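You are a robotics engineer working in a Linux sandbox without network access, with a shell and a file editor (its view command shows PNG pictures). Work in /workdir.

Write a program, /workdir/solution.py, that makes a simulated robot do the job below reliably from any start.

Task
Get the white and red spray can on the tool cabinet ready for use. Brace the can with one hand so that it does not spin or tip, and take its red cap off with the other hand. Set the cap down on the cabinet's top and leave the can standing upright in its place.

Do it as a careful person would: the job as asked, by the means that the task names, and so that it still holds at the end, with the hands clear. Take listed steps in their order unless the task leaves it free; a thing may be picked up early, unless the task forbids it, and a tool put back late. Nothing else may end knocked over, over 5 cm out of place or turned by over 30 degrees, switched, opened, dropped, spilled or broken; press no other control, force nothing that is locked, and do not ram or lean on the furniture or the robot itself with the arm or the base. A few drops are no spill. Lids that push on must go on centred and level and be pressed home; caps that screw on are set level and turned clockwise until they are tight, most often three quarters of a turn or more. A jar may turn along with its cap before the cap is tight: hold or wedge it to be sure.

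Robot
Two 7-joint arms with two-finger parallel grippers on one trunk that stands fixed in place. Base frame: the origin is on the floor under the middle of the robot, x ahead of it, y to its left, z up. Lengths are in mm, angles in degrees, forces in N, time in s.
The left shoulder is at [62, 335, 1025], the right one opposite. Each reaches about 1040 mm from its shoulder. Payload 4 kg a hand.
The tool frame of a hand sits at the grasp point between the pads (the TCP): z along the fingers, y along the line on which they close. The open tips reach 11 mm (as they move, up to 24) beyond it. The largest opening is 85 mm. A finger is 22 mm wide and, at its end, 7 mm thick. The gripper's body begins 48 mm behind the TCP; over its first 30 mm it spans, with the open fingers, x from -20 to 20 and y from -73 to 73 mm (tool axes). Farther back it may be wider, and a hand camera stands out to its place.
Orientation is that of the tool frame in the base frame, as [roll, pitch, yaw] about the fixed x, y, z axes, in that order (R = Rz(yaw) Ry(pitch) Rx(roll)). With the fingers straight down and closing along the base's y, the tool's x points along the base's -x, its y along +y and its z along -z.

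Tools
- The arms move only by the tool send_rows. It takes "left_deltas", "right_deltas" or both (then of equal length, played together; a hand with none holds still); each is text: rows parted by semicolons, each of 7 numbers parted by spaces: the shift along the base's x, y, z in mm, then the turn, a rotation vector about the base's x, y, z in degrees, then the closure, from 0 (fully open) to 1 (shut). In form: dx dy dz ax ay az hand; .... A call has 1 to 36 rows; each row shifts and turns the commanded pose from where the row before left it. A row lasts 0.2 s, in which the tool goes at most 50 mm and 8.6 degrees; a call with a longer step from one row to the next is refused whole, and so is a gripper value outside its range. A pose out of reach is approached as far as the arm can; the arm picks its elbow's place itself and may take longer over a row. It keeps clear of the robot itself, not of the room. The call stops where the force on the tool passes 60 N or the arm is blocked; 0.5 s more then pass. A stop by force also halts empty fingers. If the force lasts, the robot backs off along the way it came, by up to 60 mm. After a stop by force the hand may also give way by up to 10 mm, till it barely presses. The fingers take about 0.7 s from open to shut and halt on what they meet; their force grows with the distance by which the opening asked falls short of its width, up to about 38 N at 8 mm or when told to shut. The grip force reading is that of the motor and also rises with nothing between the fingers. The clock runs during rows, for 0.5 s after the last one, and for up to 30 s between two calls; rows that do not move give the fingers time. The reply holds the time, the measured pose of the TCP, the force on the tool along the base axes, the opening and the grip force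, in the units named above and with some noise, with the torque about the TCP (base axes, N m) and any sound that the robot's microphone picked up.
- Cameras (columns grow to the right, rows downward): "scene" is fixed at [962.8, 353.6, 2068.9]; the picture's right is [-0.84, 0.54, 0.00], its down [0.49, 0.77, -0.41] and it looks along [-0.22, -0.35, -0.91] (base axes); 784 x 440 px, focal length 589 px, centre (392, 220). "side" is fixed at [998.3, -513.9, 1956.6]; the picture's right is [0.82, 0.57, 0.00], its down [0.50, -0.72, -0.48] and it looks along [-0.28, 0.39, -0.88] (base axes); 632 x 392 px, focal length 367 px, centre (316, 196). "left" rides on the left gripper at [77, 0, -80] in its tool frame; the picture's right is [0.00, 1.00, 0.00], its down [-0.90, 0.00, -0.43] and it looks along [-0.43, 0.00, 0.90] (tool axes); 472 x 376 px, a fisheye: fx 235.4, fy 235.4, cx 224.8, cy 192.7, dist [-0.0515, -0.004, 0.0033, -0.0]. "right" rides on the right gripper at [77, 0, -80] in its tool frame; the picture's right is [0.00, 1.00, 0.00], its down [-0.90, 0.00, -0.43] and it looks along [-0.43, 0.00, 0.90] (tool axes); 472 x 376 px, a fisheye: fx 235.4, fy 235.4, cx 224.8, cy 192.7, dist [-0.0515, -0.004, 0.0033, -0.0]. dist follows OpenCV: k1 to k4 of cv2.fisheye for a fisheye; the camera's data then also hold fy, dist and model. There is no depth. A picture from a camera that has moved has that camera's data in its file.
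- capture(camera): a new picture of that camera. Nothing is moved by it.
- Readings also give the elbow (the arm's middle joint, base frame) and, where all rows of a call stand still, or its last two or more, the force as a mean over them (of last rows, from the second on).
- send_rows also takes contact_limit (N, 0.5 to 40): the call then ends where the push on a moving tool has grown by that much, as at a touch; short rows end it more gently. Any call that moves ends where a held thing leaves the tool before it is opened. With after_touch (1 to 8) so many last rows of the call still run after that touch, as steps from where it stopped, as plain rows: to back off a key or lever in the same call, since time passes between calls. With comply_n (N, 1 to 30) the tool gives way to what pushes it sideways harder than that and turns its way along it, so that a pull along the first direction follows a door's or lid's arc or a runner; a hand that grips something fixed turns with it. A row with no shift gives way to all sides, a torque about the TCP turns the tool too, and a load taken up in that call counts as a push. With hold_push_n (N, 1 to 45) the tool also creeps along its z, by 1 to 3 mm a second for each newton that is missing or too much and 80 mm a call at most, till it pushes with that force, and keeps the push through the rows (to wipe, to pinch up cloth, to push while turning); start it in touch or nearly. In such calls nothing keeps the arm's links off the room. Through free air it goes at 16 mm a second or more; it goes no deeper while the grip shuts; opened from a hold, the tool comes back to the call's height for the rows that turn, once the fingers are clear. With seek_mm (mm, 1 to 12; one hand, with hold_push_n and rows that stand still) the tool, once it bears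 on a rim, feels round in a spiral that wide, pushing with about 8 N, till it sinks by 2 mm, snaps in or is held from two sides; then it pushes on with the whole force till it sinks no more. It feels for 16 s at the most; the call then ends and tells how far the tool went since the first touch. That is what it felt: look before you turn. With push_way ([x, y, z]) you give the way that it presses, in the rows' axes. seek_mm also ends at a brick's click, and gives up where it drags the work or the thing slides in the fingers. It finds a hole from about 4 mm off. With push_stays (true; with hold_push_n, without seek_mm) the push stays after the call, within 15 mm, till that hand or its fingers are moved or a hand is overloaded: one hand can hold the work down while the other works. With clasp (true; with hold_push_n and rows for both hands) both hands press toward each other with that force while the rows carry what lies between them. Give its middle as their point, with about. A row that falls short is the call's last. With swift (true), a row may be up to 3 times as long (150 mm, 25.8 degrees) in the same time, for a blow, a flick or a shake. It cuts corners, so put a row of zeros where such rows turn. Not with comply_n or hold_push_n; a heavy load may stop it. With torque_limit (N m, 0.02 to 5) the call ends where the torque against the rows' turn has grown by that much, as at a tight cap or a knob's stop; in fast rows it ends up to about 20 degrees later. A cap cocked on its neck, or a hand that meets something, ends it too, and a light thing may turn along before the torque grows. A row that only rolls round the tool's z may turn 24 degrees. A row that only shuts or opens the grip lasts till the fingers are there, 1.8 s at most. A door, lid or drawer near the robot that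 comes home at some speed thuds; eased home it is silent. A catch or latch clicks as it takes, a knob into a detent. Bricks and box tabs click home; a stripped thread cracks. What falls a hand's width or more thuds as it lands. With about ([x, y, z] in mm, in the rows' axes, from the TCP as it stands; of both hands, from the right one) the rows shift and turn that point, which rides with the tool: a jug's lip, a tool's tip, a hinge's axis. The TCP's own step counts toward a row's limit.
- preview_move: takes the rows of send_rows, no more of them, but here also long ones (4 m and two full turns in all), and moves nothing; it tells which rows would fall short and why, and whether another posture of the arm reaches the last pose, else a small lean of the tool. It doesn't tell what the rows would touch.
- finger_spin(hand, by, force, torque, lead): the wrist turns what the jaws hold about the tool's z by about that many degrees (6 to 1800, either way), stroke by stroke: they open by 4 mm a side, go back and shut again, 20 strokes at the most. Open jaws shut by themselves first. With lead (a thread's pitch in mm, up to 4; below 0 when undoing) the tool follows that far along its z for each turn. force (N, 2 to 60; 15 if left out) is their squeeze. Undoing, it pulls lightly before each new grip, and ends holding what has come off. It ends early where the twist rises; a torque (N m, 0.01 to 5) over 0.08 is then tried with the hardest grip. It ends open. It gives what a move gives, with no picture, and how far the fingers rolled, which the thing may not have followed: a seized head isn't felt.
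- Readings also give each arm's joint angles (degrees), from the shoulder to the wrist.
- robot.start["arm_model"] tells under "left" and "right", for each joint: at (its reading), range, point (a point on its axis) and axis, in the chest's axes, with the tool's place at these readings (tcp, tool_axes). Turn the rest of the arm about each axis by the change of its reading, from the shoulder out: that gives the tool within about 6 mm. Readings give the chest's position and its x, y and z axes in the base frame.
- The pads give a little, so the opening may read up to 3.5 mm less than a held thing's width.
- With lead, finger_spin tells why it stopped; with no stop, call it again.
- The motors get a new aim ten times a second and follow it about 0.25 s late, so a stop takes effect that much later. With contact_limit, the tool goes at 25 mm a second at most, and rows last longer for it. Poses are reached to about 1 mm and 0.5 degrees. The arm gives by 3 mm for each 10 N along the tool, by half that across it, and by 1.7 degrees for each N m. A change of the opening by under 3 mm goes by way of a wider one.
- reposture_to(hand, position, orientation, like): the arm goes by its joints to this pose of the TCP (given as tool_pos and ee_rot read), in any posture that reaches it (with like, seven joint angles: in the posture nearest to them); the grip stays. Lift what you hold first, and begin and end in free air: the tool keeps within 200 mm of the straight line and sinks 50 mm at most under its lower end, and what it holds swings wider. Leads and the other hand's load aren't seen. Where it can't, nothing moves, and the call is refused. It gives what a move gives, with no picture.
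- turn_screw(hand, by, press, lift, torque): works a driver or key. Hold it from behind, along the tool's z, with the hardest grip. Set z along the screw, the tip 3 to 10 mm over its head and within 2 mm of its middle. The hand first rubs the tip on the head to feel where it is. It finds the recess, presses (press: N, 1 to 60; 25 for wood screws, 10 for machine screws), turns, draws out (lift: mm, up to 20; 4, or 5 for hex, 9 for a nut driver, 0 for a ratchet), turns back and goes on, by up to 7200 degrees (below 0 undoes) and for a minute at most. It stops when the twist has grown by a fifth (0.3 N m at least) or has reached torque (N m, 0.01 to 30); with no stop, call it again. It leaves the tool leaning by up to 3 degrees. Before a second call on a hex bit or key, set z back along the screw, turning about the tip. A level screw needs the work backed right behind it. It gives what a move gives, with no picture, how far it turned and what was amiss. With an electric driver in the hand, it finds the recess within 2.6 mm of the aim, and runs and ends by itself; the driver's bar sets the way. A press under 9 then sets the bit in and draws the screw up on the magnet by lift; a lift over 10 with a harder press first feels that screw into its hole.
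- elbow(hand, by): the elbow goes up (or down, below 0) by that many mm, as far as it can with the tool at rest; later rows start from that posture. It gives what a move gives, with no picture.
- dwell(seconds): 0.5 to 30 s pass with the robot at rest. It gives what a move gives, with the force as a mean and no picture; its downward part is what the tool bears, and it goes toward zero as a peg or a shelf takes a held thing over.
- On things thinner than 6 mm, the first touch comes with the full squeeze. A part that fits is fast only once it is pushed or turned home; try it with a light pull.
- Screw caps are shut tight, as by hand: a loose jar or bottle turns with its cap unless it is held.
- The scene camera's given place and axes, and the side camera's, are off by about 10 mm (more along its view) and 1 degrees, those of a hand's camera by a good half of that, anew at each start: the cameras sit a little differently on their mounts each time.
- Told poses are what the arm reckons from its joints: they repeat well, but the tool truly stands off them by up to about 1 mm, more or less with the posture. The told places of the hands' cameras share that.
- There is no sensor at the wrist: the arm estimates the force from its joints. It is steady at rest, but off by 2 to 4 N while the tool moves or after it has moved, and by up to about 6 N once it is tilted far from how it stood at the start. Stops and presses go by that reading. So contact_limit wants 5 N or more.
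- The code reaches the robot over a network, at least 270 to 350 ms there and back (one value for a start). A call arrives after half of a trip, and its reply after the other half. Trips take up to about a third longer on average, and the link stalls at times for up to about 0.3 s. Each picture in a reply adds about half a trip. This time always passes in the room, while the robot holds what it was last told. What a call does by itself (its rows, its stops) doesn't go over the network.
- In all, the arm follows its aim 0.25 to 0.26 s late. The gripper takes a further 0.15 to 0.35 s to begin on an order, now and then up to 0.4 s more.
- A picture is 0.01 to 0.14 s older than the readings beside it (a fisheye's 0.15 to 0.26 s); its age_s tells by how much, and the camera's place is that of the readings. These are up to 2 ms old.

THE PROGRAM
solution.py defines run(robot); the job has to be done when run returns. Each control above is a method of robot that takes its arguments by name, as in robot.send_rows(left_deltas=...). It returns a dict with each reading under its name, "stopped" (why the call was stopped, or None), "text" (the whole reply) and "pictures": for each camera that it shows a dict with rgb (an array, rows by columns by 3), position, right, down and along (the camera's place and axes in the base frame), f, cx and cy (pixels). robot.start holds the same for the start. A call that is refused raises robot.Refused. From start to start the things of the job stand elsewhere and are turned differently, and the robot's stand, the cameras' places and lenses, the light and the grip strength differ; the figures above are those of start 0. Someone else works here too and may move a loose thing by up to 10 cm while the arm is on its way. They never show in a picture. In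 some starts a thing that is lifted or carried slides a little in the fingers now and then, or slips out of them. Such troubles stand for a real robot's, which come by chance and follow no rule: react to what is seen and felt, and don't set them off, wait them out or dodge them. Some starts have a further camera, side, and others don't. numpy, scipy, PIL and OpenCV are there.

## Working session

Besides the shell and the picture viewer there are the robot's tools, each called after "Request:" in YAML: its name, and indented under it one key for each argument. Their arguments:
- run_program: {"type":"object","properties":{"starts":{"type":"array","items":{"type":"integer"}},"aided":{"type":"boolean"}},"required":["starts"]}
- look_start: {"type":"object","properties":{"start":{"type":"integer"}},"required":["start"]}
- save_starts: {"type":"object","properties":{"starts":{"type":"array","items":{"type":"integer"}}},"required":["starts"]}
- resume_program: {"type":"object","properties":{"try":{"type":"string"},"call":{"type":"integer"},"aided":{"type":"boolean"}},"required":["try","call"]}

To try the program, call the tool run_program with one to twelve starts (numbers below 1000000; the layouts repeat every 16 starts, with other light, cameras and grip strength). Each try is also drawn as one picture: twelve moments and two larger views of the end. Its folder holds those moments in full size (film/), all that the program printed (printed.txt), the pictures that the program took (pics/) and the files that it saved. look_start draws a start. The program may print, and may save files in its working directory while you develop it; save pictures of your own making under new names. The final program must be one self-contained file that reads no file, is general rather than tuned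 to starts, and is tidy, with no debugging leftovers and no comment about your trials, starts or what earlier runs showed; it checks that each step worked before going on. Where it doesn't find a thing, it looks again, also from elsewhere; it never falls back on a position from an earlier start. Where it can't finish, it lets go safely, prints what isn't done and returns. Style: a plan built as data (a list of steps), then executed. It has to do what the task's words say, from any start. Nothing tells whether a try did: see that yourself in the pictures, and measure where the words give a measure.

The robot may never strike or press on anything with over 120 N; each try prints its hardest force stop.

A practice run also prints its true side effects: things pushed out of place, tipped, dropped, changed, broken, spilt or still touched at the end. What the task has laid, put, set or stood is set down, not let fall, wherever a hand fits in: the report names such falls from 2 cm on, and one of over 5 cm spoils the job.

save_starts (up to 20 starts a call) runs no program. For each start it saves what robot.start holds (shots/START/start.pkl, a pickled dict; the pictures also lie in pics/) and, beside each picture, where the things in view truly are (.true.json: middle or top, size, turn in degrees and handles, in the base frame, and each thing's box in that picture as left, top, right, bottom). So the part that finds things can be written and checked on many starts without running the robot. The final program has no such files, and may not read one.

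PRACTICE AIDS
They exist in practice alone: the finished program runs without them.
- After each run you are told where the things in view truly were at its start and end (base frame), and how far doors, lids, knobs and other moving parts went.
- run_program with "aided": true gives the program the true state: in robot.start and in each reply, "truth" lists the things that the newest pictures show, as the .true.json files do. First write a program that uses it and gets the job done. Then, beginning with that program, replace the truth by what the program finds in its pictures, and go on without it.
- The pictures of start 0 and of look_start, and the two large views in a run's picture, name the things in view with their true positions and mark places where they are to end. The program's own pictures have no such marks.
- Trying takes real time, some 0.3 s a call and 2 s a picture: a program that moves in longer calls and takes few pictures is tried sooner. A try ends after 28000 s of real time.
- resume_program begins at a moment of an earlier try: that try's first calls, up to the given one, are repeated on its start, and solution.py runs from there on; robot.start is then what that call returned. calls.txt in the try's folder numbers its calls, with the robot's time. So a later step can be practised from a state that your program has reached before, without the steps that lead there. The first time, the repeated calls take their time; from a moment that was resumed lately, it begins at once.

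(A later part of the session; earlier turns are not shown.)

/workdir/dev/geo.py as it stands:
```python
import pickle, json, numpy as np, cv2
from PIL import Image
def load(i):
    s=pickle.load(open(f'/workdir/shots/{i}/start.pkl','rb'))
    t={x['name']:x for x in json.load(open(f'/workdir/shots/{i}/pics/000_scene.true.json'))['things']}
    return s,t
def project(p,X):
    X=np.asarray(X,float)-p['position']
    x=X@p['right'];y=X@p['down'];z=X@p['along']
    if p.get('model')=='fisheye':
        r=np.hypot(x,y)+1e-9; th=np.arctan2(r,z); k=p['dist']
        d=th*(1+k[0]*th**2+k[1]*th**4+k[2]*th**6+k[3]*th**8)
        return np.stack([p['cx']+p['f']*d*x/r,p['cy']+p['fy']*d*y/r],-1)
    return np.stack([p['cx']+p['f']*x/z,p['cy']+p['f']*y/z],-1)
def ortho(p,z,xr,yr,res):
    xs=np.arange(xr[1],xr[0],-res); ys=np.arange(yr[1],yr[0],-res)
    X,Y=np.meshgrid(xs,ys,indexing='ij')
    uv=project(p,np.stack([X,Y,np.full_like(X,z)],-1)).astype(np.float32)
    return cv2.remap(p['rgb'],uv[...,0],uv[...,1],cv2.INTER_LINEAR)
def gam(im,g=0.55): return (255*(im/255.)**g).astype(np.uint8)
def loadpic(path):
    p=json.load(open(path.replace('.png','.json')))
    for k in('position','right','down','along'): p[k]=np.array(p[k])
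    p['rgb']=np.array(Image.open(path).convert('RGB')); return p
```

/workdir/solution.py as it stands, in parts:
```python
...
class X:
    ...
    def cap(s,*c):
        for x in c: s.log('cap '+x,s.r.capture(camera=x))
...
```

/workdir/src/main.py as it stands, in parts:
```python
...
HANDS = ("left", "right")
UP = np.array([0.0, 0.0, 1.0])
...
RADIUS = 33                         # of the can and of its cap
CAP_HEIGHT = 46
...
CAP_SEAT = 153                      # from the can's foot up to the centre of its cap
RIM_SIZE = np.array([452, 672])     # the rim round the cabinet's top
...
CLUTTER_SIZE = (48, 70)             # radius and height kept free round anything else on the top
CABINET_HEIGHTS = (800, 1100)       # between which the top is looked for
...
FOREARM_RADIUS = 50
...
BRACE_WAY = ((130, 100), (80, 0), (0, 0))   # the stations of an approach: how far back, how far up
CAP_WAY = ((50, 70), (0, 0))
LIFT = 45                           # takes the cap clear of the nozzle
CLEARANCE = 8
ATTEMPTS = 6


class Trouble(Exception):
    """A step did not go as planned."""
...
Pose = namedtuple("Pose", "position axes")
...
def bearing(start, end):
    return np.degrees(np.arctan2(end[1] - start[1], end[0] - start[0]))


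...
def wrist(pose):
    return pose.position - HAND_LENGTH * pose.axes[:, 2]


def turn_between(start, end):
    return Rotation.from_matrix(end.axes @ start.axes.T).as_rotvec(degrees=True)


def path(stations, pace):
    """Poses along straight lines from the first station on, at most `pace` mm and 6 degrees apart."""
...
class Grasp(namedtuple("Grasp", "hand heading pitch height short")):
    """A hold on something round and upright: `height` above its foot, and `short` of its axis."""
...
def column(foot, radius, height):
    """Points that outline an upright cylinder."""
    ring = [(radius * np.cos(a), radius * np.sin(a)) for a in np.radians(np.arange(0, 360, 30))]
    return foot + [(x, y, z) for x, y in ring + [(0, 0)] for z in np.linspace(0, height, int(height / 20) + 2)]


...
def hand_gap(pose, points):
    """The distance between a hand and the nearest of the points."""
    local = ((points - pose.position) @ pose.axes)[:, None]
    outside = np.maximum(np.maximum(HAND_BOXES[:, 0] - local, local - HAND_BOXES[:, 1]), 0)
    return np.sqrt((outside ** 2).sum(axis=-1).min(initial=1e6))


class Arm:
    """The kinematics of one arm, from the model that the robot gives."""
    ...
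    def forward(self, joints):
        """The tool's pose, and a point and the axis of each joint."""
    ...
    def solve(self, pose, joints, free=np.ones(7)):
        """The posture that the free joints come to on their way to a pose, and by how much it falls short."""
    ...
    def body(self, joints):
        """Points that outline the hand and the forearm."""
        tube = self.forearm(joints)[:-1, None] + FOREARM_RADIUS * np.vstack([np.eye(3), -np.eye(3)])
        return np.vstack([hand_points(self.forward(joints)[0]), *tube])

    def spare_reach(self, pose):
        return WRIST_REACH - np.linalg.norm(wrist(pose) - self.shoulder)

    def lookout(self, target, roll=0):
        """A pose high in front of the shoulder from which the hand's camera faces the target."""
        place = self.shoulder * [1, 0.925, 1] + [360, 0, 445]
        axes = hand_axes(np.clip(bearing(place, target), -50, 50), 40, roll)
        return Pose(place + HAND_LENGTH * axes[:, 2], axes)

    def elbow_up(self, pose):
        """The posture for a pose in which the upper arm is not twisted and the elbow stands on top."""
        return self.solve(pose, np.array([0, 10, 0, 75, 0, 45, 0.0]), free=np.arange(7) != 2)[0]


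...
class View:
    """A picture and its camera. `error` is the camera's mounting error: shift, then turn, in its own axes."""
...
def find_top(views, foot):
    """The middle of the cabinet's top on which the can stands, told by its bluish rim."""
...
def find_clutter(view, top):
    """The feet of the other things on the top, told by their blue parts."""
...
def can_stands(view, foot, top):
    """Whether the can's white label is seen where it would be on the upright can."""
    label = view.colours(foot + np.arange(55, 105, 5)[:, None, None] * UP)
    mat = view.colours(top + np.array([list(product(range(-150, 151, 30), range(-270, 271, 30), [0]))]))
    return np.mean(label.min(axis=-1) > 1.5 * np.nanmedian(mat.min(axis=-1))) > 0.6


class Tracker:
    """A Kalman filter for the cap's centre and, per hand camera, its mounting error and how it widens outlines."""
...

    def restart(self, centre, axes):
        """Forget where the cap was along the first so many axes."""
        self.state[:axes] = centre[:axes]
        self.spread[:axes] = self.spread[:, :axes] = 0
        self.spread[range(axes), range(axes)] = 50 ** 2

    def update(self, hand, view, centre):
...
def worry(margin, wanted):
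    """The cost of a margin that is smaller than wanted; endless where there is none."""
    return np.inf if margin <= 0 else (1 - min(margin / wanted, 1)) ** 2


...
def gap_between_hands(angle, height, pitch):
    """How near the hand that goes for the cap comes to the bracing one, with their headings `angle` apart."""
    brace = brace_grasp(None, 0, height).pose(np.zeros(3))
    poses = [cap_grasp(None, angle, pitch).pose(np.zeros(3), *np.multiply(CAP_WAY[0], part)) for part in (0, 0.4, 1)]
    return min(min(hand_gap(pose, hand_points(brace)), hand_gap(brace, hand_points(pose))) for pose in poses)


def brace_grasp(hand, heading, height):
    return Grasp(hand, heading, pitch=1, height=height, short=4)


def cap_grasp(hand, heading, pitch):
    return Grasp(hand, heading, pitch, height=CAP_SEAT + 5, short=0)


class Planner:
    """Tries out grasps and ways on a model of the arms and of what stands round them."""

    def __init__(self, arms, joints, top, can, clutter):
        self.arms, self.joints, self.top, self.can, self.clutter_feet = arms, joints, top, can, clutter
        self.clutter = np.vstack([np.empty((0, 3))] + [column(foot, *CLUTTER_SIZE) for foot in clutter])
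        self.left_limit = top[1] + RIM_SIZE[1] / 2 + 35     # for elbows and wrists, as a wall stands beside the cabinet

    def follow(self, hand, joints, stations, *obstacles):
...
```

```bash
cd /workdir && python3 - <<'EOF'
p='src/main.py'; s=open(p).read()
head=s[:s.index('class Planner:')]
rest='''def other(hand):
    return "left" if hand == "right" else "right"


class Planner:
    """Tries out grasps and ways on a model of the arms and of what stands round them.

    `joints` holds a posture for each hand. The methods that try a way return the postures after it, or None.
    """

    def __init__(self, arms, lookouts, top, can, clutter):
        self.arms, self.lookouts, self.top, self.can, self.standing = arms, lookouts, top, can, [can, *clutter]
        self.can_points = column(can, RADIUS, CAP_SEAT + CAP_HEIGHT / 2)
        self.clutter = np.vstack([np.empty((0, 3))] + [column(foot, *CLUTTER_SIZE) for foot in clutter])
        self.left_limit = top[1] + RIM_SIZE[1] / 2 + 35     # for elbows and wrists, as a wall stands beside the cabinet

    def follow(self, joints, hand, stations, at_can=False):
        """Try a way for one hand. With `at_can` it is meant to touch the can or its cap."""
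        if joints is None:
            return None
        arm, posture = self.arms[hand], joints[hand]
        points = np.vstack([self.arms[other(hand)].body(joints[other(hand)]), self.clutter])
        if not at_can:
            points = np.vstack([points, self.can_points])
        for pose in path([arm.forward(posture)[0], *stations], 25):
            posture, short = arm.solve(pose, posture)
            forearm = arm.forearm(posture)
            gap = min(hand_gap(pose, points), cdist(forearm, points).min() - FOREARM_RADIUS)
            elbow_low = forearm[0, 2] < self.top[2] + 100
            if short > 1 or gap < CLEARANCE or elbow_low or forearm[:, 1].max() > self.left_limit:
                return None
        return {**joints, hand: posture}

    def approach(self, joints, grasp, foot, way):
        *stations, last = [grasp.pose(foot, *station) for station in way]
        return self.follow(self.follow(joints, grasp.hand, stations), grasp.hand, [last], at_can=foot is self.can)

    def unbrace(self, joints, brace):
        _, first, *stations = [brace.pose(self.can, *station) for station in BRACE_WAY[::-1]]
        joints = self.follow(joints, brace.hand, [first], at_can=True)
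        return self.follow(joints, brace.hand, [*stations, self.lookouts[brace.hand]])

    def rate(self, grasps, foot, way):
        """The grasps that their own arm can make, each with a cost for how awkward it is."""
        rated = []
        for grasp in grasps:
            arm, poses = self.arms[grasp.hand], [grasp.pose(foot, *station) for station in way]
            cost = worry(min(map(arm.spare_reach, poses)), 30)
            cost += worry(self.left_limit - max(wrist(pose)[1] for pose in poses), 50)
            if cost < np.inf:
                cost += worry(min(hand_gap(pose, self.clutter) for pose in poses) - CLEARANCE, 30)
                cost += ((grasp.heading - bearing(arm.shoulder, foot)) / 100) ** 2
                rated.append((cost, grasp))
        return rated

    def pairs(self):
        """Pairs of a grasp that braces the can and one that pulls off its cap, the best first."""
        pairs = []
        for hand in HANDS:
            braces = [brace_grasp(hand, *choice) for choice in product(HEADINGS, BRACE_HEIGHTS)]
            takes = [cap_grasp(other(hand), *choice) for choice in product(HEADINGS, CAP_PITCHES)]
            rated = self.rate(braces, self.can, BRACE_WAY), self.rate(takes, self.can, [*CAP_WAY, (0, LIFT)])
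            for (brace_cost, brace), (take_cost, take) in product(*rated):
                angle = (take.heading - brace.heading) * (1 if hand == "left" else -1)
                if angle > 0:
                    crowding = 2 * worry(gap_between_hands(angle, brace.height, take.pitch) - CLEARANCE, 18)
                    liking = abs(take.pitch - 35) / 100 - brace.height / 500
                    pairs.append((brace_cost + take_cost + crowding + liking, brace, take))
        return [(brace, take) for cost, brace, take in sorted(pairs) if cost < np.inf]

    def uncapping(self, joints):
        """The two grasps, and whether the bracing hand has to make room before the cap can be set down."""
        braced = lru_cache(maxsize=None)(lambda brace: self.approach(joints, brace, self.can, BRACE_WAY))
        for brace, take in self.pairs()[:300]:
            lifted = self.approach(braced(brace), take, self.can, CAP_WAY)
            lifted = self.follow(lifted, take.hand, [take.pose(self.can, up=LIFT)], at_can=True)
            if lifted is not None:
                if self.place(lifted, loose_cap(take)):
                    return brace, take, False
                if self.place(self.unbrace(lifted, brace), loose_cap(take)):
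                    return brace, take, True
        raise Trouble("the two hands can't both get at the can")

    def place(self, joints, hold):
        """Where the held cap is best set down: the grasp there, its foot, and the pose from which to go down."""
        if joints is None:
            return None
        arm, half, places = self.arms[hold.hand], RIM_SIZE / 2 - 75, []
        start = arm.forward(joints[hold.hand])[0].position
        beside = self.arms[other(hold.hand)].body(joints[other(hold.hand)])
        for x, y in product(*(np.arange(-size, size, 20) for size in half)):
            foot = self.top + [x, y, 0]
            distance = np.linalg.norm((foot - start)[:2])
            cost = worry(cdist([foot], self.standing).min() - 110, 40) + worry(min(half - np.abs([x, y])) + 1, 60)
            if cost < np.inf and distance < 220:
                places += [(cost + distance / 250 + abs(turn) / 100, x, y, turn) for turn in range(-45, 46, 15)]
        for _, x, y, turn in sorted(places):
            grasp, foot = hold._replace(heading=hold.heading + turn), self.top + [x, y, 0]
            down = grasp.pose(foot)
            above = grasp.pose(foot, up=start[2] - down.position[2])
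            room = min(hand_gap(down, np.vstack([self.can_points, self.clutter, beside])),
                       cdist(column(foot, RADIUS, start[2] - foot[2]), beside).min())
            if room > 20 and arm.spare_reach(above) > 10:
                carried = self.follow(joints, hold.hand, [above], at_can=True)
                if self.follow(carried, hold.hand, [down, above, self.lookouts[hold.hand]]):
                    return grasp, foot, above
        return None


# ---------------------------------------------------------------- acting

class Job:
    """What is known of the things, and the actions from which the plans are built."""

    def __init__(self, robot):
        self.robot, self.readings = robot, robot.start
        self.arms = {hand: Arm(robot.start, hand) for hand in HANDS}
        self.closure = dict.fromkeys(HANDS, 0)
        self.lookouts = {}
        self.trails = {hand: [] for hand in HANDS}      # the way that each hand came from its lookout
        self.tracker = Tracker()
        self.pictures = []                              # of the running survey, with their hands
        self.sighted = False
        self.top = self.can = None                      # the middle of the cabinet's top; the can's foot
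        self.clutter = []
        self.hold = None                                # the grasp on the loose cap
        self.spot = None                                # where the cap is to go
        self.cap_set_down = False

    def pose(self, hand):
        axes = Rotation.from_euler("xyz", self.readings[f"{hand}_ee_rot"], degrees=True).as_matrix()
        return Pose(np.array(self.readings[f"{hand}_tool_pos"]), axes)

    def joints(self):
        return {hand: np.array(self.readings[f"{hand}_joint angles"]) for hand in HANDS}

    def planner(self):
        return Planner(self.arms, self.lookouts, self.top, self.can, self.clutter)

    def cap_on_can(self):
        return self.top is None or self.tracker.centre[2] > self.top[2] + CAP_SEAT - CAP_HEIGHT

    def picture(self, camera):
        return self.robot.capture(camera=camera)["pictures"][camera]

    # Moving.

    def send(self, hand, stations=(), pace=35, **options):
        """Move a hand through the stations and let it settle. Returns why it was stopped, if it was."""
        poses = [self.pose(hand)]
        poses += path([*poses, *stations], pace)
        poses += poses[-1:] * 2
        rows = [" ".join(f"{value:.3f}" for value in (*b.position - a.position, *turn_between(a, b), self.closure[hand]))
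                for a, b in zip(poses, poses[1:])]
        for first in range(0, len(rows), 36):
            self.readings = self.robot.send_rows(**{f"{hand}_deltas": "; ".join(rows[first:first + 36])}, **options)
            if self.readings["stopped"]:
                break
        if self.hold and self.hold.hand == hand and not self.grips(hand):
            self.hold = None
            raise Trouble("the cap has slipped out of the fingers")
        return self.readings["stopped"]

    def move(self, hand, stations, **options):
        stopped = self.send(hand, stations, **options)
        if stopped or np.linalg.norm(self.pose(hand).position - stations[-1].position) > 6:
            raise Trouble(f"the {hand} hand did not arrive ({stopped or 'out of reach'})")

    def advance(self, hand, pose, **options):
        self.trails[hand].append(self.pose(hand))
        self.move(hand, [pose], **options)

    def withdraw(self, hand):
        """Go back to the lookout by the way that the hand came, the first stretch slowly."""
        trail = self.trails[hand]
        if trail:
            self.move(hand, trail[-1:], pace=15)
            trail.pop()
        if trail:
            self.move(hand, trail[::-1])
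            trail.clear()

    def grips(self, hand):
        return CAP_HEIGHT - 6 < self.readings[f"{hand}_grip_width"] < 2 * RADIUS + 5

    def close(self, hand):
        self.closure[hand] = 1
        self.send(hand)
        self.tracker.loosen(2)
        if not self.grips(hand):
            raise Trouble(f"the {hand} hand has no proper hold")

    def open(self, hand):
        self.closure[hand] = 0
        for _ in range(3):
            if self.readings[f"{hand}_grip_width"] > 82:
                return
            self.send(hand)
        raise Trouble(f"the {hand} hand does not open")

    # Looking.

    def rough_target(self, attempt):
        """Where to aim the hand cameras: at the cap as a fixed camera sees it, or else ahead, left or right."""
        for camera in ("scene", "side"):
            if camera in self.robot.start["pictures"]:
                view = View(self.picture(camera))
                centre = find_cap(view, CABINET_HEIGHTS[0], CABINET_HEIGHTS[1] + CAP_SEAT)
                if centre is not None:
                    return centre
        return np.array([850, (0, 300, -300)[attempt % 3], 1000])

    def man_lookout(self, hand, target):
        arm = self.arms[hand]
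        pose = self.lookouts[hand] = arm.lookout(target)
        orientation = Rotation.from_matrix(pose.axes).as_euler("xyz", degrees=True)
        try:
            self.readings = self.robot.reposture_to(hand=hand, position=pose.position.tolist(),
                                                    orientation=orientation.tolist(), like=arm.elbow_up(pose).tolist())
        except self.robot.Refused:
            self.move(hand, [pose])
        self.pictures, self.sighted = [], False

    def sight(self, hand, target, roll):
        """Take a picture with the hand rolled. Different rolls show the camera's mounting error."""
        self.move(hand, [self.arms[hand].lookout(target, roll)])
        view = self.tracker.view(hand, self.picture(hand))
        self.pictures.append((hand, view.picture))
        centre = find_cap(view, CABINET_HEIGHTS[0], CABINET_HEIGHTS[1] + CAP_SEAT)
        if centre is not None and not (self.sighted and self.tracker.update(hand, view, centre)):
            self.tracker.restart(centre)
            self.sighted = self.tracker.update(hand, view, centre)

    def draw_map(self):
        if not self.sighted or self.tracker.doubt() > 3.5:
            raise Trouble("the cap is not seen well enough")
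        views = [self.tracker.view(*shot) for shot in self.pictures]
        if self.cap_on_can():
            self.can = self.tracker.centre - CAP_SEAT * UP
            self.top = find_top(views, self.can) if self.top is None else self.top
        self.clutter = [foot for view in views[2::3] for foot in find_clutter(view, self.top)]

    def watch(self, hand):
        """Make sure that the cap is still where it was, by this hand's camera or else by the other's."""
        for camera in (hand, other(hand)):
            view = self.tracker.view(camera, self.picture(camera))
            height = self.tracker.centre[2]
            centre = find_cap(view, height - 30, height + 30)
            if centre is not None and self.tracker.update(camera, view, centre):
                if self.cap_on_can():
                    self.can = self.tracker.centre - CAP_SEAT * UP
                return
        raise Trouble("the cap is no longer seen where it was")

    def inspect(self):
        """Check that the cap rests on the top and that the can stands."""
        views = [self.tracker.view(hand, self.picture(hand)) for hand in HANDS]
        caps = [find_cap(view, self.top[2], self.top[2] + CAP_HEIGHT) for view in views]
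        if not any(cap is not None and (np.abs(cap - self.top)[:2] < RIM_SIZE / 2).all() for cap in caps):
            raise Trouble("the cap is not seen on the cabinet's top")
        if not any(can_stands(view, self.can, self.top) for view in views):
            raise Trouble("the can is not seen standing in its place")

    # Handling.

    def reach(self, grasp, station):
        """Go to a station of the approach. The last stretch is made slowly and ends at any touch."""
        foot = self.can if self.cap_on_can() else np.r_[self.tracker.centre[:2], self.top[2]]
        care = {} if any(station) else {"pace": 5, "contact_limit": 12}
        self.advance(grasp.hand, grasp.pose(foot, *station), **care)

    def pull(self, grasp):
        """Draw the cap straight up off the can."""
        self.move(grasp.hand, [grasp.pose(self.can, up=LIFT)], pace=3)
        if not (self.grips(grasp.hand) and self.grips(other(grasp.hand))):
            raise Trouble("a hand lost its hold during the pull")
        self.hold = loose_cap(grasp)
        self.trails[grasp.hand] = [self.lookouts[grasp.hand]]

    def carry(self, hand):
        """Choose a free spot and take the cap over it."""
        place = self.planner().place(self.joints(), self.hold)
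        if place is None:
            raise Trouble("there is no free place for the cap")
        self.hold, self.spot, above = place
        self.move(hand, [above], pace=20)

    def lower(self, hand):
        """Go down until the top bears the cap. A touch counts if it comes at the right height, or twice."""
        self.advance(hand, self.hold.pose(self.spot, up=20), pace=20)
        for _ in range(4):
            before = self.pose(hand).position[2]
            touched = self.send(hand, [self.hold.pose(self.spot, up=-12)], pace=1.5, contact_limit=6)
            height = self.pose(hand).position[2]
            if touched and (height < self.spot[2] + self.hold.height + 4 or before - height < 3):
                self.hold, self.cap_set_down = None, True
                return
        raise Trouble("the cap does not come to rest on the top")


# ---------------------------------------------------------------- the plans

Step = namedtuple("Step", "action arguments")


def step(action, *arguments):
    return Step(action, arguments)


def survey_plan(target):
    return [
        *(step(Job.man_lookout, hand, target) for hand in HANDS),
        *(step(Job.sight, hand, target, roll) for hand in HANDS for roll in (-40, 40, 0)),
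        step(Job.draw_map),
    ]


def leaving_plan(hand):
    return [step(Job.open, hand), step(Job.withdraw, hand)]


def setting_down_plan(hand):
    return [step(Job.carry, hand), step(Job.lower, hand), *leaving_plan(hand)]


def uncapping_plan(brace, take, make_room):
    set_down, unbrace = setting_down_plan(take.hand), leaving_plan(brace.hand)
    return [
        step(Job.reach, brace, BRACE_WAY[0]),
        step(Job.watch, brace.hand),
        step(Job.reach, brace, BRACE_WAY[1]),
        step(Job.watch, brace.hand),
        step(Job.reach, brace, BRACE_WAY[2]),
        step(Job.watch, take.hand),
        step(Job.close, brace.hand),
        step(Job.reach, take, CAP_WAY[0]),
        step(Job.watch, take.hand),
        step(Job.reach, take, CAP_WAY[1]),
        step(Job.close, take.hand),
        step(Job.pull, take),
        *(unbrace + set_down if make_room else set_down + unbrace),
        step(Job.inspect),
    ]


def work_plan(job):
    if job.cap_on_can():
        return uncapping_plan(*job.planner().uncapping(job.joints()))
    return [step(Job.inspect)]


def retreat_plan(job):
    """Take both hands back to their lookouts, the upper one first."""
    hands = sorted(HANDS, key=lambda hand: -job.pose(hand).position[2])
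    return [action for hand in hands for action in leaving_plan(hand)]


def execute(job, plan):
    for action, arguments in plan:
        action(job, *arguments)


def run(robot):
    job = Job(robot)
    for attempt in range(ATTEMPTS):
        try:
            execute(job, survey_plan(job.rough_target(attempt)))
            execute(job, work_plan(job))
            print("Done: the cap is off and rests on the cabinet's top, and the can stands in its place.")
            return
        except (Trouble, robot.Refused) as trouble:
            print(f"Trouble: {trouble}.")
            execute(job, retreat_plan(job))
    print("Not done.")
'''
head=head.replace('''def cap_grasp(hand, heading, pitch):
    return Grasp(hand, heading, pitch, height=CAP_SEAT + 5, short=0)
''','''def cap_grasp(hand, heading, pitch):
    return Grasp(hand, heading, pitch, height=CAP_SEAT + 5, short=0)


def loose_cap(grasp):
    """A grasp on the seated cap, with its height measured from the cap's own edge."""
    return grasp._replace(height=grasp.height - CAP_SEAT + CAP_HEIGHT / 2)
''')
head=head.replace('''    def restart(self, centre, axes):
        """Forget where the cap was along the first so many axes."""
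        self.state[:axes] = centre[:axes]
        self.spread[:axes] = self.spread[:, :axes] = 0
        self.spread[range(axes), range(axes)] = 50 ** 2
''','''    def doubt(self):
        return np.sqrt(self.spread.diagonal()[:3].max())

    def restart(self, centre):
        """Forget where the cap was, but not what is known of the cameras."""
        self.state[:3] = centre
        self.spread[:3] = self.spread[:, :3] = 0
        self.spread[:3, :3] = np.eye(3) * 50 ** 2

    def loosen(self, shift):
        """Allow for the cap having been nudged sideways by about so much."""
        self.spread[:2, :2] += np.eye(2) * shift ** 2
''')
head=head.replace('''CAP_WAY = ((50, 70), (0, 0))
''','''CAP_WAY = ((50, 70), (0, 0))
HEADINGS = range(-90, 91, 3)
BRACE_HEIGHTS = (69, 92)
CAP_PITCHES = range(30, 56, 5)      # steep enough for the hand to clear the top when it sets the cap down
''')
open(p,'w').write(head+rest)
EOF
cat > dev/harness.py <<'EOF'


# ================= DEV HARNESS (not part of the final program) =================
import time as _time, pickle as _pickle, traceback as _tb
_run, _execute = run, execute
np.set_printoptions(precision=1, suppress=True, linewidth=220)
class _Spy:
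    def __init__(s, robot):
        s.r = robot; s.start = robot.start; s.Refused = robot.Refused; s.f = open('log.txt', 'w'); s.n = 0; s.truth = {}; s.notes = []
        s.see(robot.start)
    def w(s, *a): print(*a, file=s.f, flush=True)
    def see(s, r):
        for t in r.get('truth') or []:
            k = t['name'][:4]
            if k in ('pene', 'lid', 'tape', 'tool'):
                c = np.array(t.get('centre', t.get('top'))); old = s.truth.get(k)
                if old is None or np.abs(old[0] - c).max() > 0.5 or old[1] != t.get('tilt'):
                    s.w('      TRUTH', k, c, 'tilt', t.get('tilt'), 'yaw', t.get('yaw'))
                    if old is not None and k in ('pene', 'tape') and np.abs(old[0] - c).max() > 6: s.notes.append(f'{k} moved {c - old[0]}')
                s.truth[k] = (c, t.get('tilt'))
    def __getattr__(s, name):
        def call(**k):
            try: r = getattr(s.r, name)(**k)
            except s.Refused as e:
                s.n += 1; s.w('   REFUSED', name, e); s.notes.append('refused ' + name); raise
            s.n += 1
            h = k.get('hand') or ('left' if 'left_deltas' in k else 'right')
            if name == 'capture': s.w(f'   #{s.n} capture', k['camera'])
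            else:
                extra = [l for l in r['text'].split('\n') if not l.startswith(('left_', 'right_', 'chest', 'clock', 'left joints', 'right joints')) and l.strip()]
                s.w(f'   #{s.n} {name} {h} t={r["clock"]}', np.array(r[h + '_tool_pos']), 'F', r[h + '_ft_force'], 'w', r[h + '_grip_width'], r[h + '_finger_force'], 'q', np.array(r[h + '_joint angles']).round().astype(int), 'el', np.array(r[h + '_elbow']).round().astype(int), 'STOP ' + r['stopped'] if r['stopped'] else '', extra or '')
            s.see(r); return r
        return call
def execute(job, plan):
    for st in plan:
        job.robot.w(st.action.__name__, *st.arguments)
        try: _execute(job, [st])
        except Trouble as e: job.robot.w('TROUBLE', e); raise
        if st.action.__name__ in ('draw_map', 'watch'):
            T = job.robot.truth
            job.robot.w('   est', job.tracker.centre, 'doubt %.1f' % job.tracker.doubt(), 'ERR', job.tracker.centre - T['lid'][0] if 'lid' in T else None)
        if st.action.__name__ == 'draw_map':
            job.robot.w('   top', job.top, 'TOPERR', job.top - T['tool'][0] if 'tool' in T else None, 'clutter', job.clutter)
_find, _update = find_cap, Tracker.update
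def run(robot):
    global find_cap
    spy = _Spy(robot)
    def find_cap(view, *a, **k):
        c = _find(view, *a, **k); spy.w('      find_cap', c); return c
    def update(self, *a):
        ok = _update(self, *a)
        if not ok: spy.w('      REJECTED'); spy.notes.append('rej')
        return ok
    Tracker.update = update
    try: _run(spy)
    except Exception: spy.w(_tb.format_exc()); raise
    finally: print('notes', spy.notes)
EOF
cat > dev/build.sh <<'EOF'
#!/bin/bash
cd /workdir
if [ "$1" = final ]; then cp src/main.py solution.py; else cat src/main.py dev/harness.py > solution.py; fi
python3 -c "import ast;ast.parse(open('solution.py').read())" && wc -l solution.py
EOF
chmod +x dev/build.sh; dev/build.sh
cat > dev/t_plan.py <<'EOF'
import sys,time; sys.path.insert(0,'/workdir/dev'); sys.path.insert(0,'/workdir/src')
from geo import load
from main import *
np.set_printoptions(precision=0,suppress=True,linewidth=200)
TAPE={0:(1016,-139),1:(966,-139),2:(963,-150),3:(1066,-95),4:(950,-195),5:(966,34),6:(1022,-200),7:(950,-150),8:(940,-200),9:(958,-150),10:(966,-115),11:(1066,-257),12:(1016,-153),13:(934,-200),14:(966,-32),15:(1150,-200)}
def trial(s,top,can,tape):
    arms={h:Arm(s,h) for h in HANDS}; L={h:arms[h].lookout(can) for h in HANDS}; J={h:arms[h].elbow_up(L[h]) for h in HANDS}
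    t0=time.time(); P=Planner(arms,L,top,can,[tape])
    try: b,k,room=P.uncapping(J)
    except Trouble as e: return 'NOGRASP',time.time()-t0
    t1=time.time()
    j=P.follow(P.approach(P.approach(J,b,can,BRACE_WAY),k,can,CAP_WAY),k.hand,[k.pose(can,up=LIFT)],True)
    txt=f'{b.hand[0]} {b.heading} h{b.height} | {k.heading} p{k.pitch} gap {gap_between_hands(abs(k.heading-b.heading),b.height,k.pitch):.0f} reach {arms[b.hand].spare_reach(b.pose(can)):.0f} {arms[k.hand].spare_reach(k.pose(can,0,LIFT)):.0f} room {room}'
    gr,foot,_=P.place(P.unbrace(j,b) if room else j,loose_cap(k))
    return 'ok',txt+f' spot {(foot-can)[:2]} edge {RIM_SIZE/2-abs(foot-top)[:2]} turn {gr.heading-k.heading} t {t1-t0:.1f}'
if __name__=='__main__':
  for i in range(16):
    s,t=load(i); top=np.array(t['tool cabinet top']['top']); can=np.array(t['penetrating oil can']['centre']); can[2]=960
    print(i,can[:2],*trial(s,top,can,np.r_[TAPE[i],960.]))
EOF
python3 dev/t_plan.py
```

```text
824 solution.py
0 [920.  46.] ok r 57 h69 | -36 p30 gap 17 reach 26 5 room False spot [  6. 133.] edge [217. 177.] turn 0 t 0.4
1 [780. 206.] ok r 78 h92 | -27 p35 gap 24 reach 30 138 room True spot [  -4. -147.] edge [135. 297.] turn 0 t 1.1
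2 [857. 112.] ok r 60 h92 | -45 p35 gap 24 reach 60 29 room False spot [-31. 137.] edge [135. 157.] turn 0 t 0.2
3 [913. 202.] ok r 24 h69 | -6 p40 gap 13 reach 26 15 room False spot [-97. 127.] edge [75. 77.] turn 0 t 0.7
4 [767. 255.] ok r 27 h69 | -3 p50 gap 23 reach 107 83 room False spot [  19. -216.] edge [ 95. 317.] turn 0 t 0.5
5 [934. 157.] ok r 15 h69 | -21 p35 gap 8 reach 21 8 room False spot [-78. 132.] edge [215. 117.] turn 0 t 0.2
6 [ 811. -113.] ok l -60 h92 | 45 p35 gap 24 reach 105 70 room False spot [  65. -108.] edge [135.  95.] turn 0 t 0.4
7 [688. 216.] ok r 81 h92 | -24 p35 gap 24 reach 98 218 room False spot [188.  23.] edge [217. 117.] turn 0 t 0.3
8 [812.  52.] ok r 57 h92 | -48 p35 gap 24 reach 130 55 room False spot [ 54. 127.] edge [175. 177.] turn 0 t 0.2
9 [ 751. -160.] ok l -63 h92 | 42 p35 gap 24 reach 135 133 room True spot [ 75. 149.] edge [135. 255.] turn -15 t 0.5
10 [805. 280.] ok r 30 h69 | 0 p50 gap 23 reach 67 54 room True spot [ -29. -141.] edge [135. 217.] turn 0 t 0.6
11 [ 864. -214.] ok l -57 h69 | 42 p35 gap 23 reach 31 33 room True spot [ 12. 173.] edge [135. 275.] turn 0 t 0.5
12 [754. -14.] ok r 51 h92 | -54 p35 gap 24 reach 222 79 room False spot [ 92. 113.] edge [155. 257.] turn 0 t 0.2
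13 [766. -38.] ok l -54 h92 | 51 p35 gap 24 reach 189 85 room False spot [  10. -143.] edge [135. 135.] turn 0 t 0.2
14 [799.  21.] ok r 54 h92 | -51 p35 gap 24 reach 160 55 room False spot [ 57. 138.] edge [215. 197.] turn 0 t 0.2
15 [798. 155.] ok r 69 h92 | -36 p35 gap 24 reach 69 106 room False spot [138.  84.] edge [195. 117.] turn 15 t 0.3
```

Request:
run_program:
  starts: [44,32,37,42]
  aided: true

```text
start 44: the program crashed; ended at 86 s after 34 calls; force stops 0; side effects: none; picture: runs/010_start44/film.png
truly, at the start (base frame, mm): penetrating oil can middle [754.0, -14.0, 1041.0], turned -151.0 degrees; tool cabinet top top [917.0, 20.0, 960.0], turned -90.0 degrees; lid middle [754.0, -14.0, 1113.0], turned -151.0 degrees
truly, at the end (base frame, mm): penetrating oil can middle [754.0, -13.0, 1041.0], turned -150.0 degrees; tool cabinet top top [917.0, 20.0, 960.0], turned -90.0 degrees; lid middle [828.0, 132.0, 983.0], turned -159.0 degrees; top tool cabinet drawer middle [818.0, 20.0, 872.0], slid to 0.0 (shut 0.0, open 375.0); tape measure middle [1016.0, -153.0, 993.0], turned -90.0 degrees; second tool cabinet drawer middle [818.0, 20.0, 779.0], slid to 0.0 (shut 0.0, open 375.0)
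truly, parts that move: top tool cabinet drawer slides from 0 (shut) to 375 (open) mm: 0 at the start, 0 to 0 on the way, 0 at the end; second tool cabinet drawer slides from 0 (shut) to 375 (open) mm: 0 at the start, 0 to 0 on the way, 0 at the end; third tool cabinet drawer slides from 0 (shut) to 375 (open) mm: 0 at the start, 0 to 0 on the way, 0 at the end; fourth tool cabinet drawer slides from 0 (shut) to 375 (open) mm: 0 at the start, 0 to 0 on the way, 0 at the end
Trouble: the cap has slipped out of the fingers.
notes []
Traceback (most recent call last):
  File "solution.py", line 761, in run
    execute(job, work_plan(job))
    ~~~~~~~^^^^^^^^^^^^^^^^^^^^^
  File "solution.py", line 804, in execute
    try: _execute(job, [st])
         ~~~~~~~~^^^^^^^^^^^
  File "solution.py", line 753, in execute
    action(job, *arguments)
    ~~~~~~^^^^^^^^^^^^^^^^^
  File "solution.py", line 683, in lower
    self.advance(hand, self.hold.pose(self.spot, up=20), pace=20)
    ~~~~~~~~~~~~^^^^^^^^^^^^^^^^^^^^^^^^^^^^^^^^^^^^^^^^^^^^^^^^^
  File "solution.py", line 564, in advance
    self.move(hand, [pose], **options)
    ~~~~~~~~~^^^^^^^^^^^^^^^^^^^^^^^^^
  File "solution.py", line 558, in move
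    stopped = self.send(hand, stations, **options)
  File "solution.py", line 554, in send
    raise Trouble("the cap has slipped out of the fingers")
<run_path>.Trouble: the cap has slipped out of the fingers

During handling of the above exception, another exception occurred:

Traceback (most recent call last):
  File "solution.py", line 822, in run
    try: _run(spy)
         ~~~~^^^^^
  File "solution.py", line 766, in run
    execute(job, retreat_plan(job))
    ~~~~~~~^^^^^^^^^^^^^^^^^^^^^^^^
  File "solution.py", line 804, in execute
    try: _execute(job, [st])
         ~~~~~~~~^^^^^^^^^^^
  File "solution.py", line 753, in execute
    action(job, *arguments)
    ~~~~~~^^^^^^^^^^^^^^^^^
  File "solution.py", line 570, in withdraw
    self.move(hand, trail[-1:], pace=15)
    ~~~~~~~~~^^^^^^^^^^^^^^^^^^^^^^^^^^^
  File "solution.py", line 560, in move
    raise Trouble(f"the {hand} hand did not arrive ({stopped or 'out of reach'})")
<run_path>.Trouble: the left hand did not arrive (out of reach)

start 32: the program ran to its end; ended at 93 s after 38 calls; force stops 0; side effects: none; picture: runs/010_start32/film.png
truly, at the start (base frame, mm): penetrating oil can middle [920.0, 46.0, 1041.0], turned 141.0 degrees; tool cabinet top top [917.0, 20.0, 960.0], turned -90.0 degrees
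truly, at the end (base frame, mm): penetrating oil can middle [920.0, 46.0, 1041.0], turned 141.0 degrees; tool cabinet top top [917.0, 20.0, 960.0], turned -90.0 degrees; lid middle [924.0, 192.0, 983.0], turned 156.0 degrees
truly, parts that move: top tool cabinet drawer slides from 0 (shut) to 375 (open) mm: 0 at the start, 0 to 0 on the way, 0 at the end; second tool cabinet drawer slides from 0 (shut) to 375 (open) mm: 0 at the start, 0 to 0 on the way, 0 at the end; third tool cabinet drawer slides from 0 (shut) to 375 (open) mm: 0 at the start, 0 to 0 on the way, 0 at the end; fourth tool cabinet drawer slides from 0 (shut) to 375 (open) mm: 0 at the start, 0 to 0 on the way, 0 at the end
Done: the cap is off and rests on the cabinet's top, and the can stands in its place.
notes []

start 37: the program ran to its end; ended at 94 s after 38 calls; force stops 0; side effects: none; picture: runs/010_start37/film.png
truly, at the start (base frame, mm): penetrating oil can middle [934.0, 157.0, 1041.0], turned 163.0 degrees; tool cabinet top top [867.0, 70.0, 960.0], turned -90.0 degrees
truly, at the end (base frame, mm): penetrating oil can middle [934.0, 160.0, 1041.0], turned 166.0 degrees; tool cabinet top top [867.0, 70.0, 960.0], turned -90.0 degrees; lid middle [788.0, 258.0, 983.0], turned -179.0 degrees; top tool cabinet drawer middle [768.0, 70.0, 872.0], slid to 0.0 (shut 0.0, open 375.0)
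truly, parts that move: top tool cabinet drawer slides from 0 (shut) to 375 (open) mm: 0 at the start, 0 to 0 on the way, 0 at the end; second tool cabinet drawer slides from 0 (shut) to 375 (open) mm: 0 at the start, 0 to 0 on the way, 0 at the end
Done: the cap is off and rests on the cabinet's top, and the can stands in its place.
notes []

start 42: the program ran to its end; ended at 97 s after 38 calls; force stops 0; side effects: none; picture: runs/010_start42/film.png
truly, at the start (base frame, mm): penetrating oil can middle [805.0, 280.0, 1041.0], turned 87.0 degrees; tool cabinet top top [867.0, 20.0, 960.0], turned -90.0 degrees
truly, at the end (base frame, mm): penetrating oil can middle [804.0, 281.0, 1041.0], turned 88.0 degrees; tool cabinet top top [867.0, 20.0, 960.0], turned -90.0 degrees; lid middle [769.0, 76.0, 983.0], turned 100.0 degrees
truly, parts that move: top tool cabinet drawer slides from 0 (shut) to 375 (open) mm: 0 at the start, 0 to 0 on the way, 0 at the end; second tool cabinet drawer slides from 0 (shut) to 375 (open) mm: 0 at the start, 0 to 0 on the way, 0 at the end; third tool cabinet drawer slides from 0 (shut) to 375 (open) mm: 0 at the start, 0 to 0 on the way, 0 at the end; fourth tool cabinet drawer slides from 0 (shut) to 375 (open) mm: 0 at the start, 0 to 0 on the way, 0 at the end
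Done: the cap is off and rests on the cabinet's top, and the can stands in its place.
notes []
```

```bash
cd /workdir && cut -c1-330 runs/010_start44/log.txt | head -120
```

```text
      TRUTH pene [ 754.  -14. 1041.] tilt 0 yaw -151.0
      TRUTH tool [917.  20. 960.] tilt None yaw -90.0
      TRUTH lid [ 754.  -14. 1113.] tilt 0 yaw -151.0
   #1 capture scene
      find_cap [ 777.   -28.7 1079. ]
man_lookout left [ 777.   -28.7 1079. ]
   #2 reposture_to left t=6.5 [ 594.3  146.  1270.8] F [1.3, 0.7, -0.5] w 85.3 0.1 q [  4   7   1  78 -36  58  50] el [ 110  332 1443]  
man_lookout right [ 777.   -28.7 1079. ]
   #3 reposture_to right t=12.8 [ 608.9 -162.3 1270.3] F [-2.7, 1.0, -1.2] w 85.3 0.0 q [  5   7   2  78 -33  55  45] el [ 110 -331 1443]  
sight left [ 777.   -28.7 1079. ] -40
   #4 send_rows left t=15.5 [ 594.6  145.1 1270.4] F [1.6, 2.2, -0.7] w 85.3 0.1 q [  6   7   3  78 -36  58  10] el [ 110  330 1443]  
   #5 capture left
      find_cap [ 747.8  -13.4 1109.3]
sight left [ 777.   -28.7 1079. ] 40
   #6 send_rows left t=20.1 [ 594.8  145.9 1270.8] F [1.6, 0.6, 0.5] w 85.3 0.0 q [  1   7  -3  78 -35  58  89] el [ 111  335 1443]  
   #7 capture left
      find_cap [ 756.5   -7.1 1109.8]
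sight left [ 777.   -28.7 1079. ] 0
   #8 send_rows left t=23.4 [ 594.3  145.5 1270.4] F [2.2, 0.8, -0.1] w 85.3 0.0 q [  3   7   0  78 -36  58  50] el [ 110  333 1443]  
   #9 capture left
      find_cap [ 753.4  -13.3 1112.2]
sight right [ 777.   -28.7 1079. ] -40
   #10 send_rows right t=26.7 [ 609.1 -161.8 1270.7] F [-2.9, 0.6, -1.5] w 85.3 0.0 q [  2   7  -1  78 -32  55  84] el [ 111 -333 1443]  
   #11 capture right
      find_cap [ 750.6   -4.4 1118.7]
sight right [ 777.   -28.7 1079. ] 40
   #12 send_rows right t=31.4 [ 608.8 -162.1 1270.6] F [-0.7, -0.4, -2.5] w 85.3 0.1 q [  7   7   4  78 -33  56   5] el [ 110 -329 1443]  
   #13 capture right
      find_cap [ 760.2  -12.7 1121.1]
sight right [ 777.   -28.7 1079. ] 0
   #14 send_rows right t=34.7 [ 608.4 -161.9 1270.7] F [-1.6, 0.7, -1.8] w 85.3 0.1 q [  4   7   1  78 -33  56  45] el [ 110 -332 1443]  
   #15 capture right
      find_cap [ 753.5  -14.3 1115.5]
draw_map
   est [ 754.   -13.4 1114.1] doubt 1.1 ERR [-0.   0.6  1.1]
   top [910.   18.6 961.1] TOPERR [-7.  -1.4  1.1] clutter [array([1006.6, -152. ,  961.1]), array([1010.9, -151.8,  961.1])]
reach Grasp(hand='right', heading=51, pitch=1, height=92, short=4) (130, 100)
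   #16 send_rows right t=39.4 [ 669.4 -118.  1153. ] F [-3.0, -2.9, -3.5] w 85.3 0.1 q [  -9   30   -7  109 -116   64  145] el [ 263 -368 1391]  
      TRUTH tape [1016. -153.  993.] tilt 1 yaw -90.0
watch right
   #17 capture right
      find_cap [ 751.8  -17.7 1114.1]
   est [ 754.6  -13.6 1113.4] doubt 1.0 ERR [0.6 0.4 0.4]
reach Grasp(hand='right', heading=51, pitch=1, height=92, short=4) (80, 0)
   #18 send_rows right t=42.0 [ 701.9  -78.6 1052.4] F [-4.1, -2.7, -4.1] w 85.3 0.1 q [  -4   44   -7  106 -125   66  159] el [ 350 -353 1329]  
watch right
   #19 capture right
      find_cap [ 754.1  -15.  1114.8]
   est [ 754.4  -13.9 1113.7] doubt 0.9 ERR [0.4 0.1 0.7]
reach Grasp(hand='right', heading=51, pitch=1, height=92, short=4) (0, 0)
   #20 send_rows right t=47.1 [ 751.2  -16.7 1052.3] F [-2.7, -3.0, -4.0] w 85.3 0.1 q [   3   48   -8   95 -129   59  156] el [ 373 -317 1306]  
watch left
   #21 capture left
      find_cap [ 753.8  -14.2 1113.6]
   est [ 754.3  -13.9 1113.7] doubt 0.9 ERR [0.3 0.1 0.7]
close right
   #22 send_rows right t=50.1 [ 751.5  -16.4 1052.5] F [-3.0, -3.1, -4.7] w 65.5 39.7 q [   3   48   -8   95 -129   59  156] el [ 373 -317 1306]  
      TRUTH pene [ 754.  -13. 1041.] tilt 0 yaw -150.0
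      TRUTH lid [ 754.  -13. 1113.] tilt 0 yaw -150.0
reach Grasp(hand='left', heading=-54, pitch=35, height=158, short=0) (50, 70)
   #23 send_rows left t=52.6 [ 725.6   26.6 1188.9] F [1.9, 2.0, -0.5] w 85.3 0.1 q [  7  31  -7  63 -42  49  60] el [ 273  309 1387]  
watch left
   #24 capture left
      find_cap [ 752.6  -11.  1114.9]
   est [ 753.5  -12.4 1113.7] doubt 1.4 ERR [-0.5  0.6  0.7]
reach Grasp(hand='left', heading=-54, pitch=35, height=158, short=0) (0, 0)
   #25 send_rows left t=58.0 [ 754.3  -12.6 1118.7] F [1.9, 1.5, 1.3] w 85.3 0.1 q [ 10  38  -8  64 -43  40  64] el [ 313  292 1359]  
close left
   #26 send_rows left t=60.4 [ 753.9  -12.6 1119.3] F [1.6, 1.2, 0.0] w 65.2 39.8 q [ 10  38  -8  64 -43  40  64] el [ 313  292 1359]  
pull Grasp(hand='left', heading=-54, pitch=35, height=158, short=0)
   #27 send_rows left t=64.6 [ 753.8  -12.4 1163.7] F [1.9, 1.7, -0.6] w 65.2 39.7 q [ 11  36  -6  58 -40  46  57] el [ 305  287 1364]  ['heard: pop']
      TRUTH lid [ 754.  -13. 1157.] tilt 0 yaw -151.0
carry left
   #28 send_rows left t=67.5 [ 818.8  116.4 1163.7] F [2.2, 2.7, -0.4] w 64.7 38.6 q [ -2  45  -8  42 -41  61  62] el [ 357  345 1323]  
      TRUTH lid [ 818.  117. 1157.] tilt 0 yaw -153.0
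lower left
   #29 send_rows left t=71.1 [ 819.7  116.4 1027.7] F [1.1, 1.9, 17.0] w 17.7 5.4 q [ -6  49 -14  62 -50  44  83] el [ 374  367 1303]  
      TRUTH lid [824. 128. 983.] tilt 0 yaw -160.0
TROUBLE the cap has slipped out of the fingers
open right
   #30 send_rows right t=72.8 [ 750.8  -16.7 1053.3] F [-3.4, -2.3, -4.8] w 85.3 0.0 q [   3   48   -8   95 -129   59  156] el [ 373 -317 1306]  
      TRUTH lid [826. 130. 983.] tilt 0 yaw -160.0
withdraw right
   #31 send_rows right t=75.3 [ 702.1  -78.4 1052.7] F [-2.4, -1.0, -4.3] w 85.3 0.0 q [  -4   44   -7  106 -125   66  158] el [ 350 -353 1329]  
   #32 send_rows right t=80.0 [ 608.7 -162.6 1269.6] F [-2.8, 0.2, -1.1] w 85.3 0.1 q [ 14   7  13  79 -36  56  47] el [ 110 -323 1443]  
      TRUTH lid [827. 130. 983.] tilt 0 yaw -159.0
open left
   #33 send_rows left t=82.7 [ 819.8  115.  1026.9] F [2.2, 0.9, -1.1] w 85.3 0.1 q [ -6  49 -14  62 -50  44  83] el [ 374  368 1302]  
      TRUTH lid [828. 132. 983.] tilt 0 yaw -159.0
withdraw left
   #34 send_rows left t=86.0 [ 817.6  118.3 1146.3] F [1.6, 1.6, -0.8] w 85.3 0.0 q [ -2  45  -7  43 -41  61  62] el [ 359  344 1321]  
TROUBLE the left hand did not arrive (out of reach)
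Traceback (most recent call last):
  File "solution.py", line 761, in run
    execute(job, work_plan(job))
    ~~~~~~~^^^^^^^^^^^^^^^^^^^^^
  File "solution.py", line 804, in execute
    try: _execute(job, [st])
         ~~~~~~~~^^^^^^^^^^^
  File "solution.py", line 753, in execute
    action(job, *arguments)
    ~~~~~~^^^^^^^^^^^^^^^^^
  File "solution.py", line 683, in lower
    self.advance(hand, self.hold.pose(self.spot, up=20), pace=20)
    ~~~~~~~~~~~~^^^^^^^^^^^^^^^^^^^^^^^^^^^^^^^^^^^^^^^^^^^^^^^^^
  File "solution.py", line 564, in advance
    self.move(hand, [pose], **options)
    ~~~~~~~~~^^^^^^^^^^^^^^^^^^^^^^^^^
  File "solution.py", line 558, in move
    stopped = self.send(hand, stations, **options)
  File "solution.py", line 554, in send
    raise Trouble("the cap has slipped out of the fingers")
<run_path>.Trouble: the cap has slipped out of the fingers

During handling of the above exception, another exception occurred:

Traceback (most recent call last):
  File "solution.py", line 822, in run
    try: _run(spy)
         ~~~~^^^^^
```

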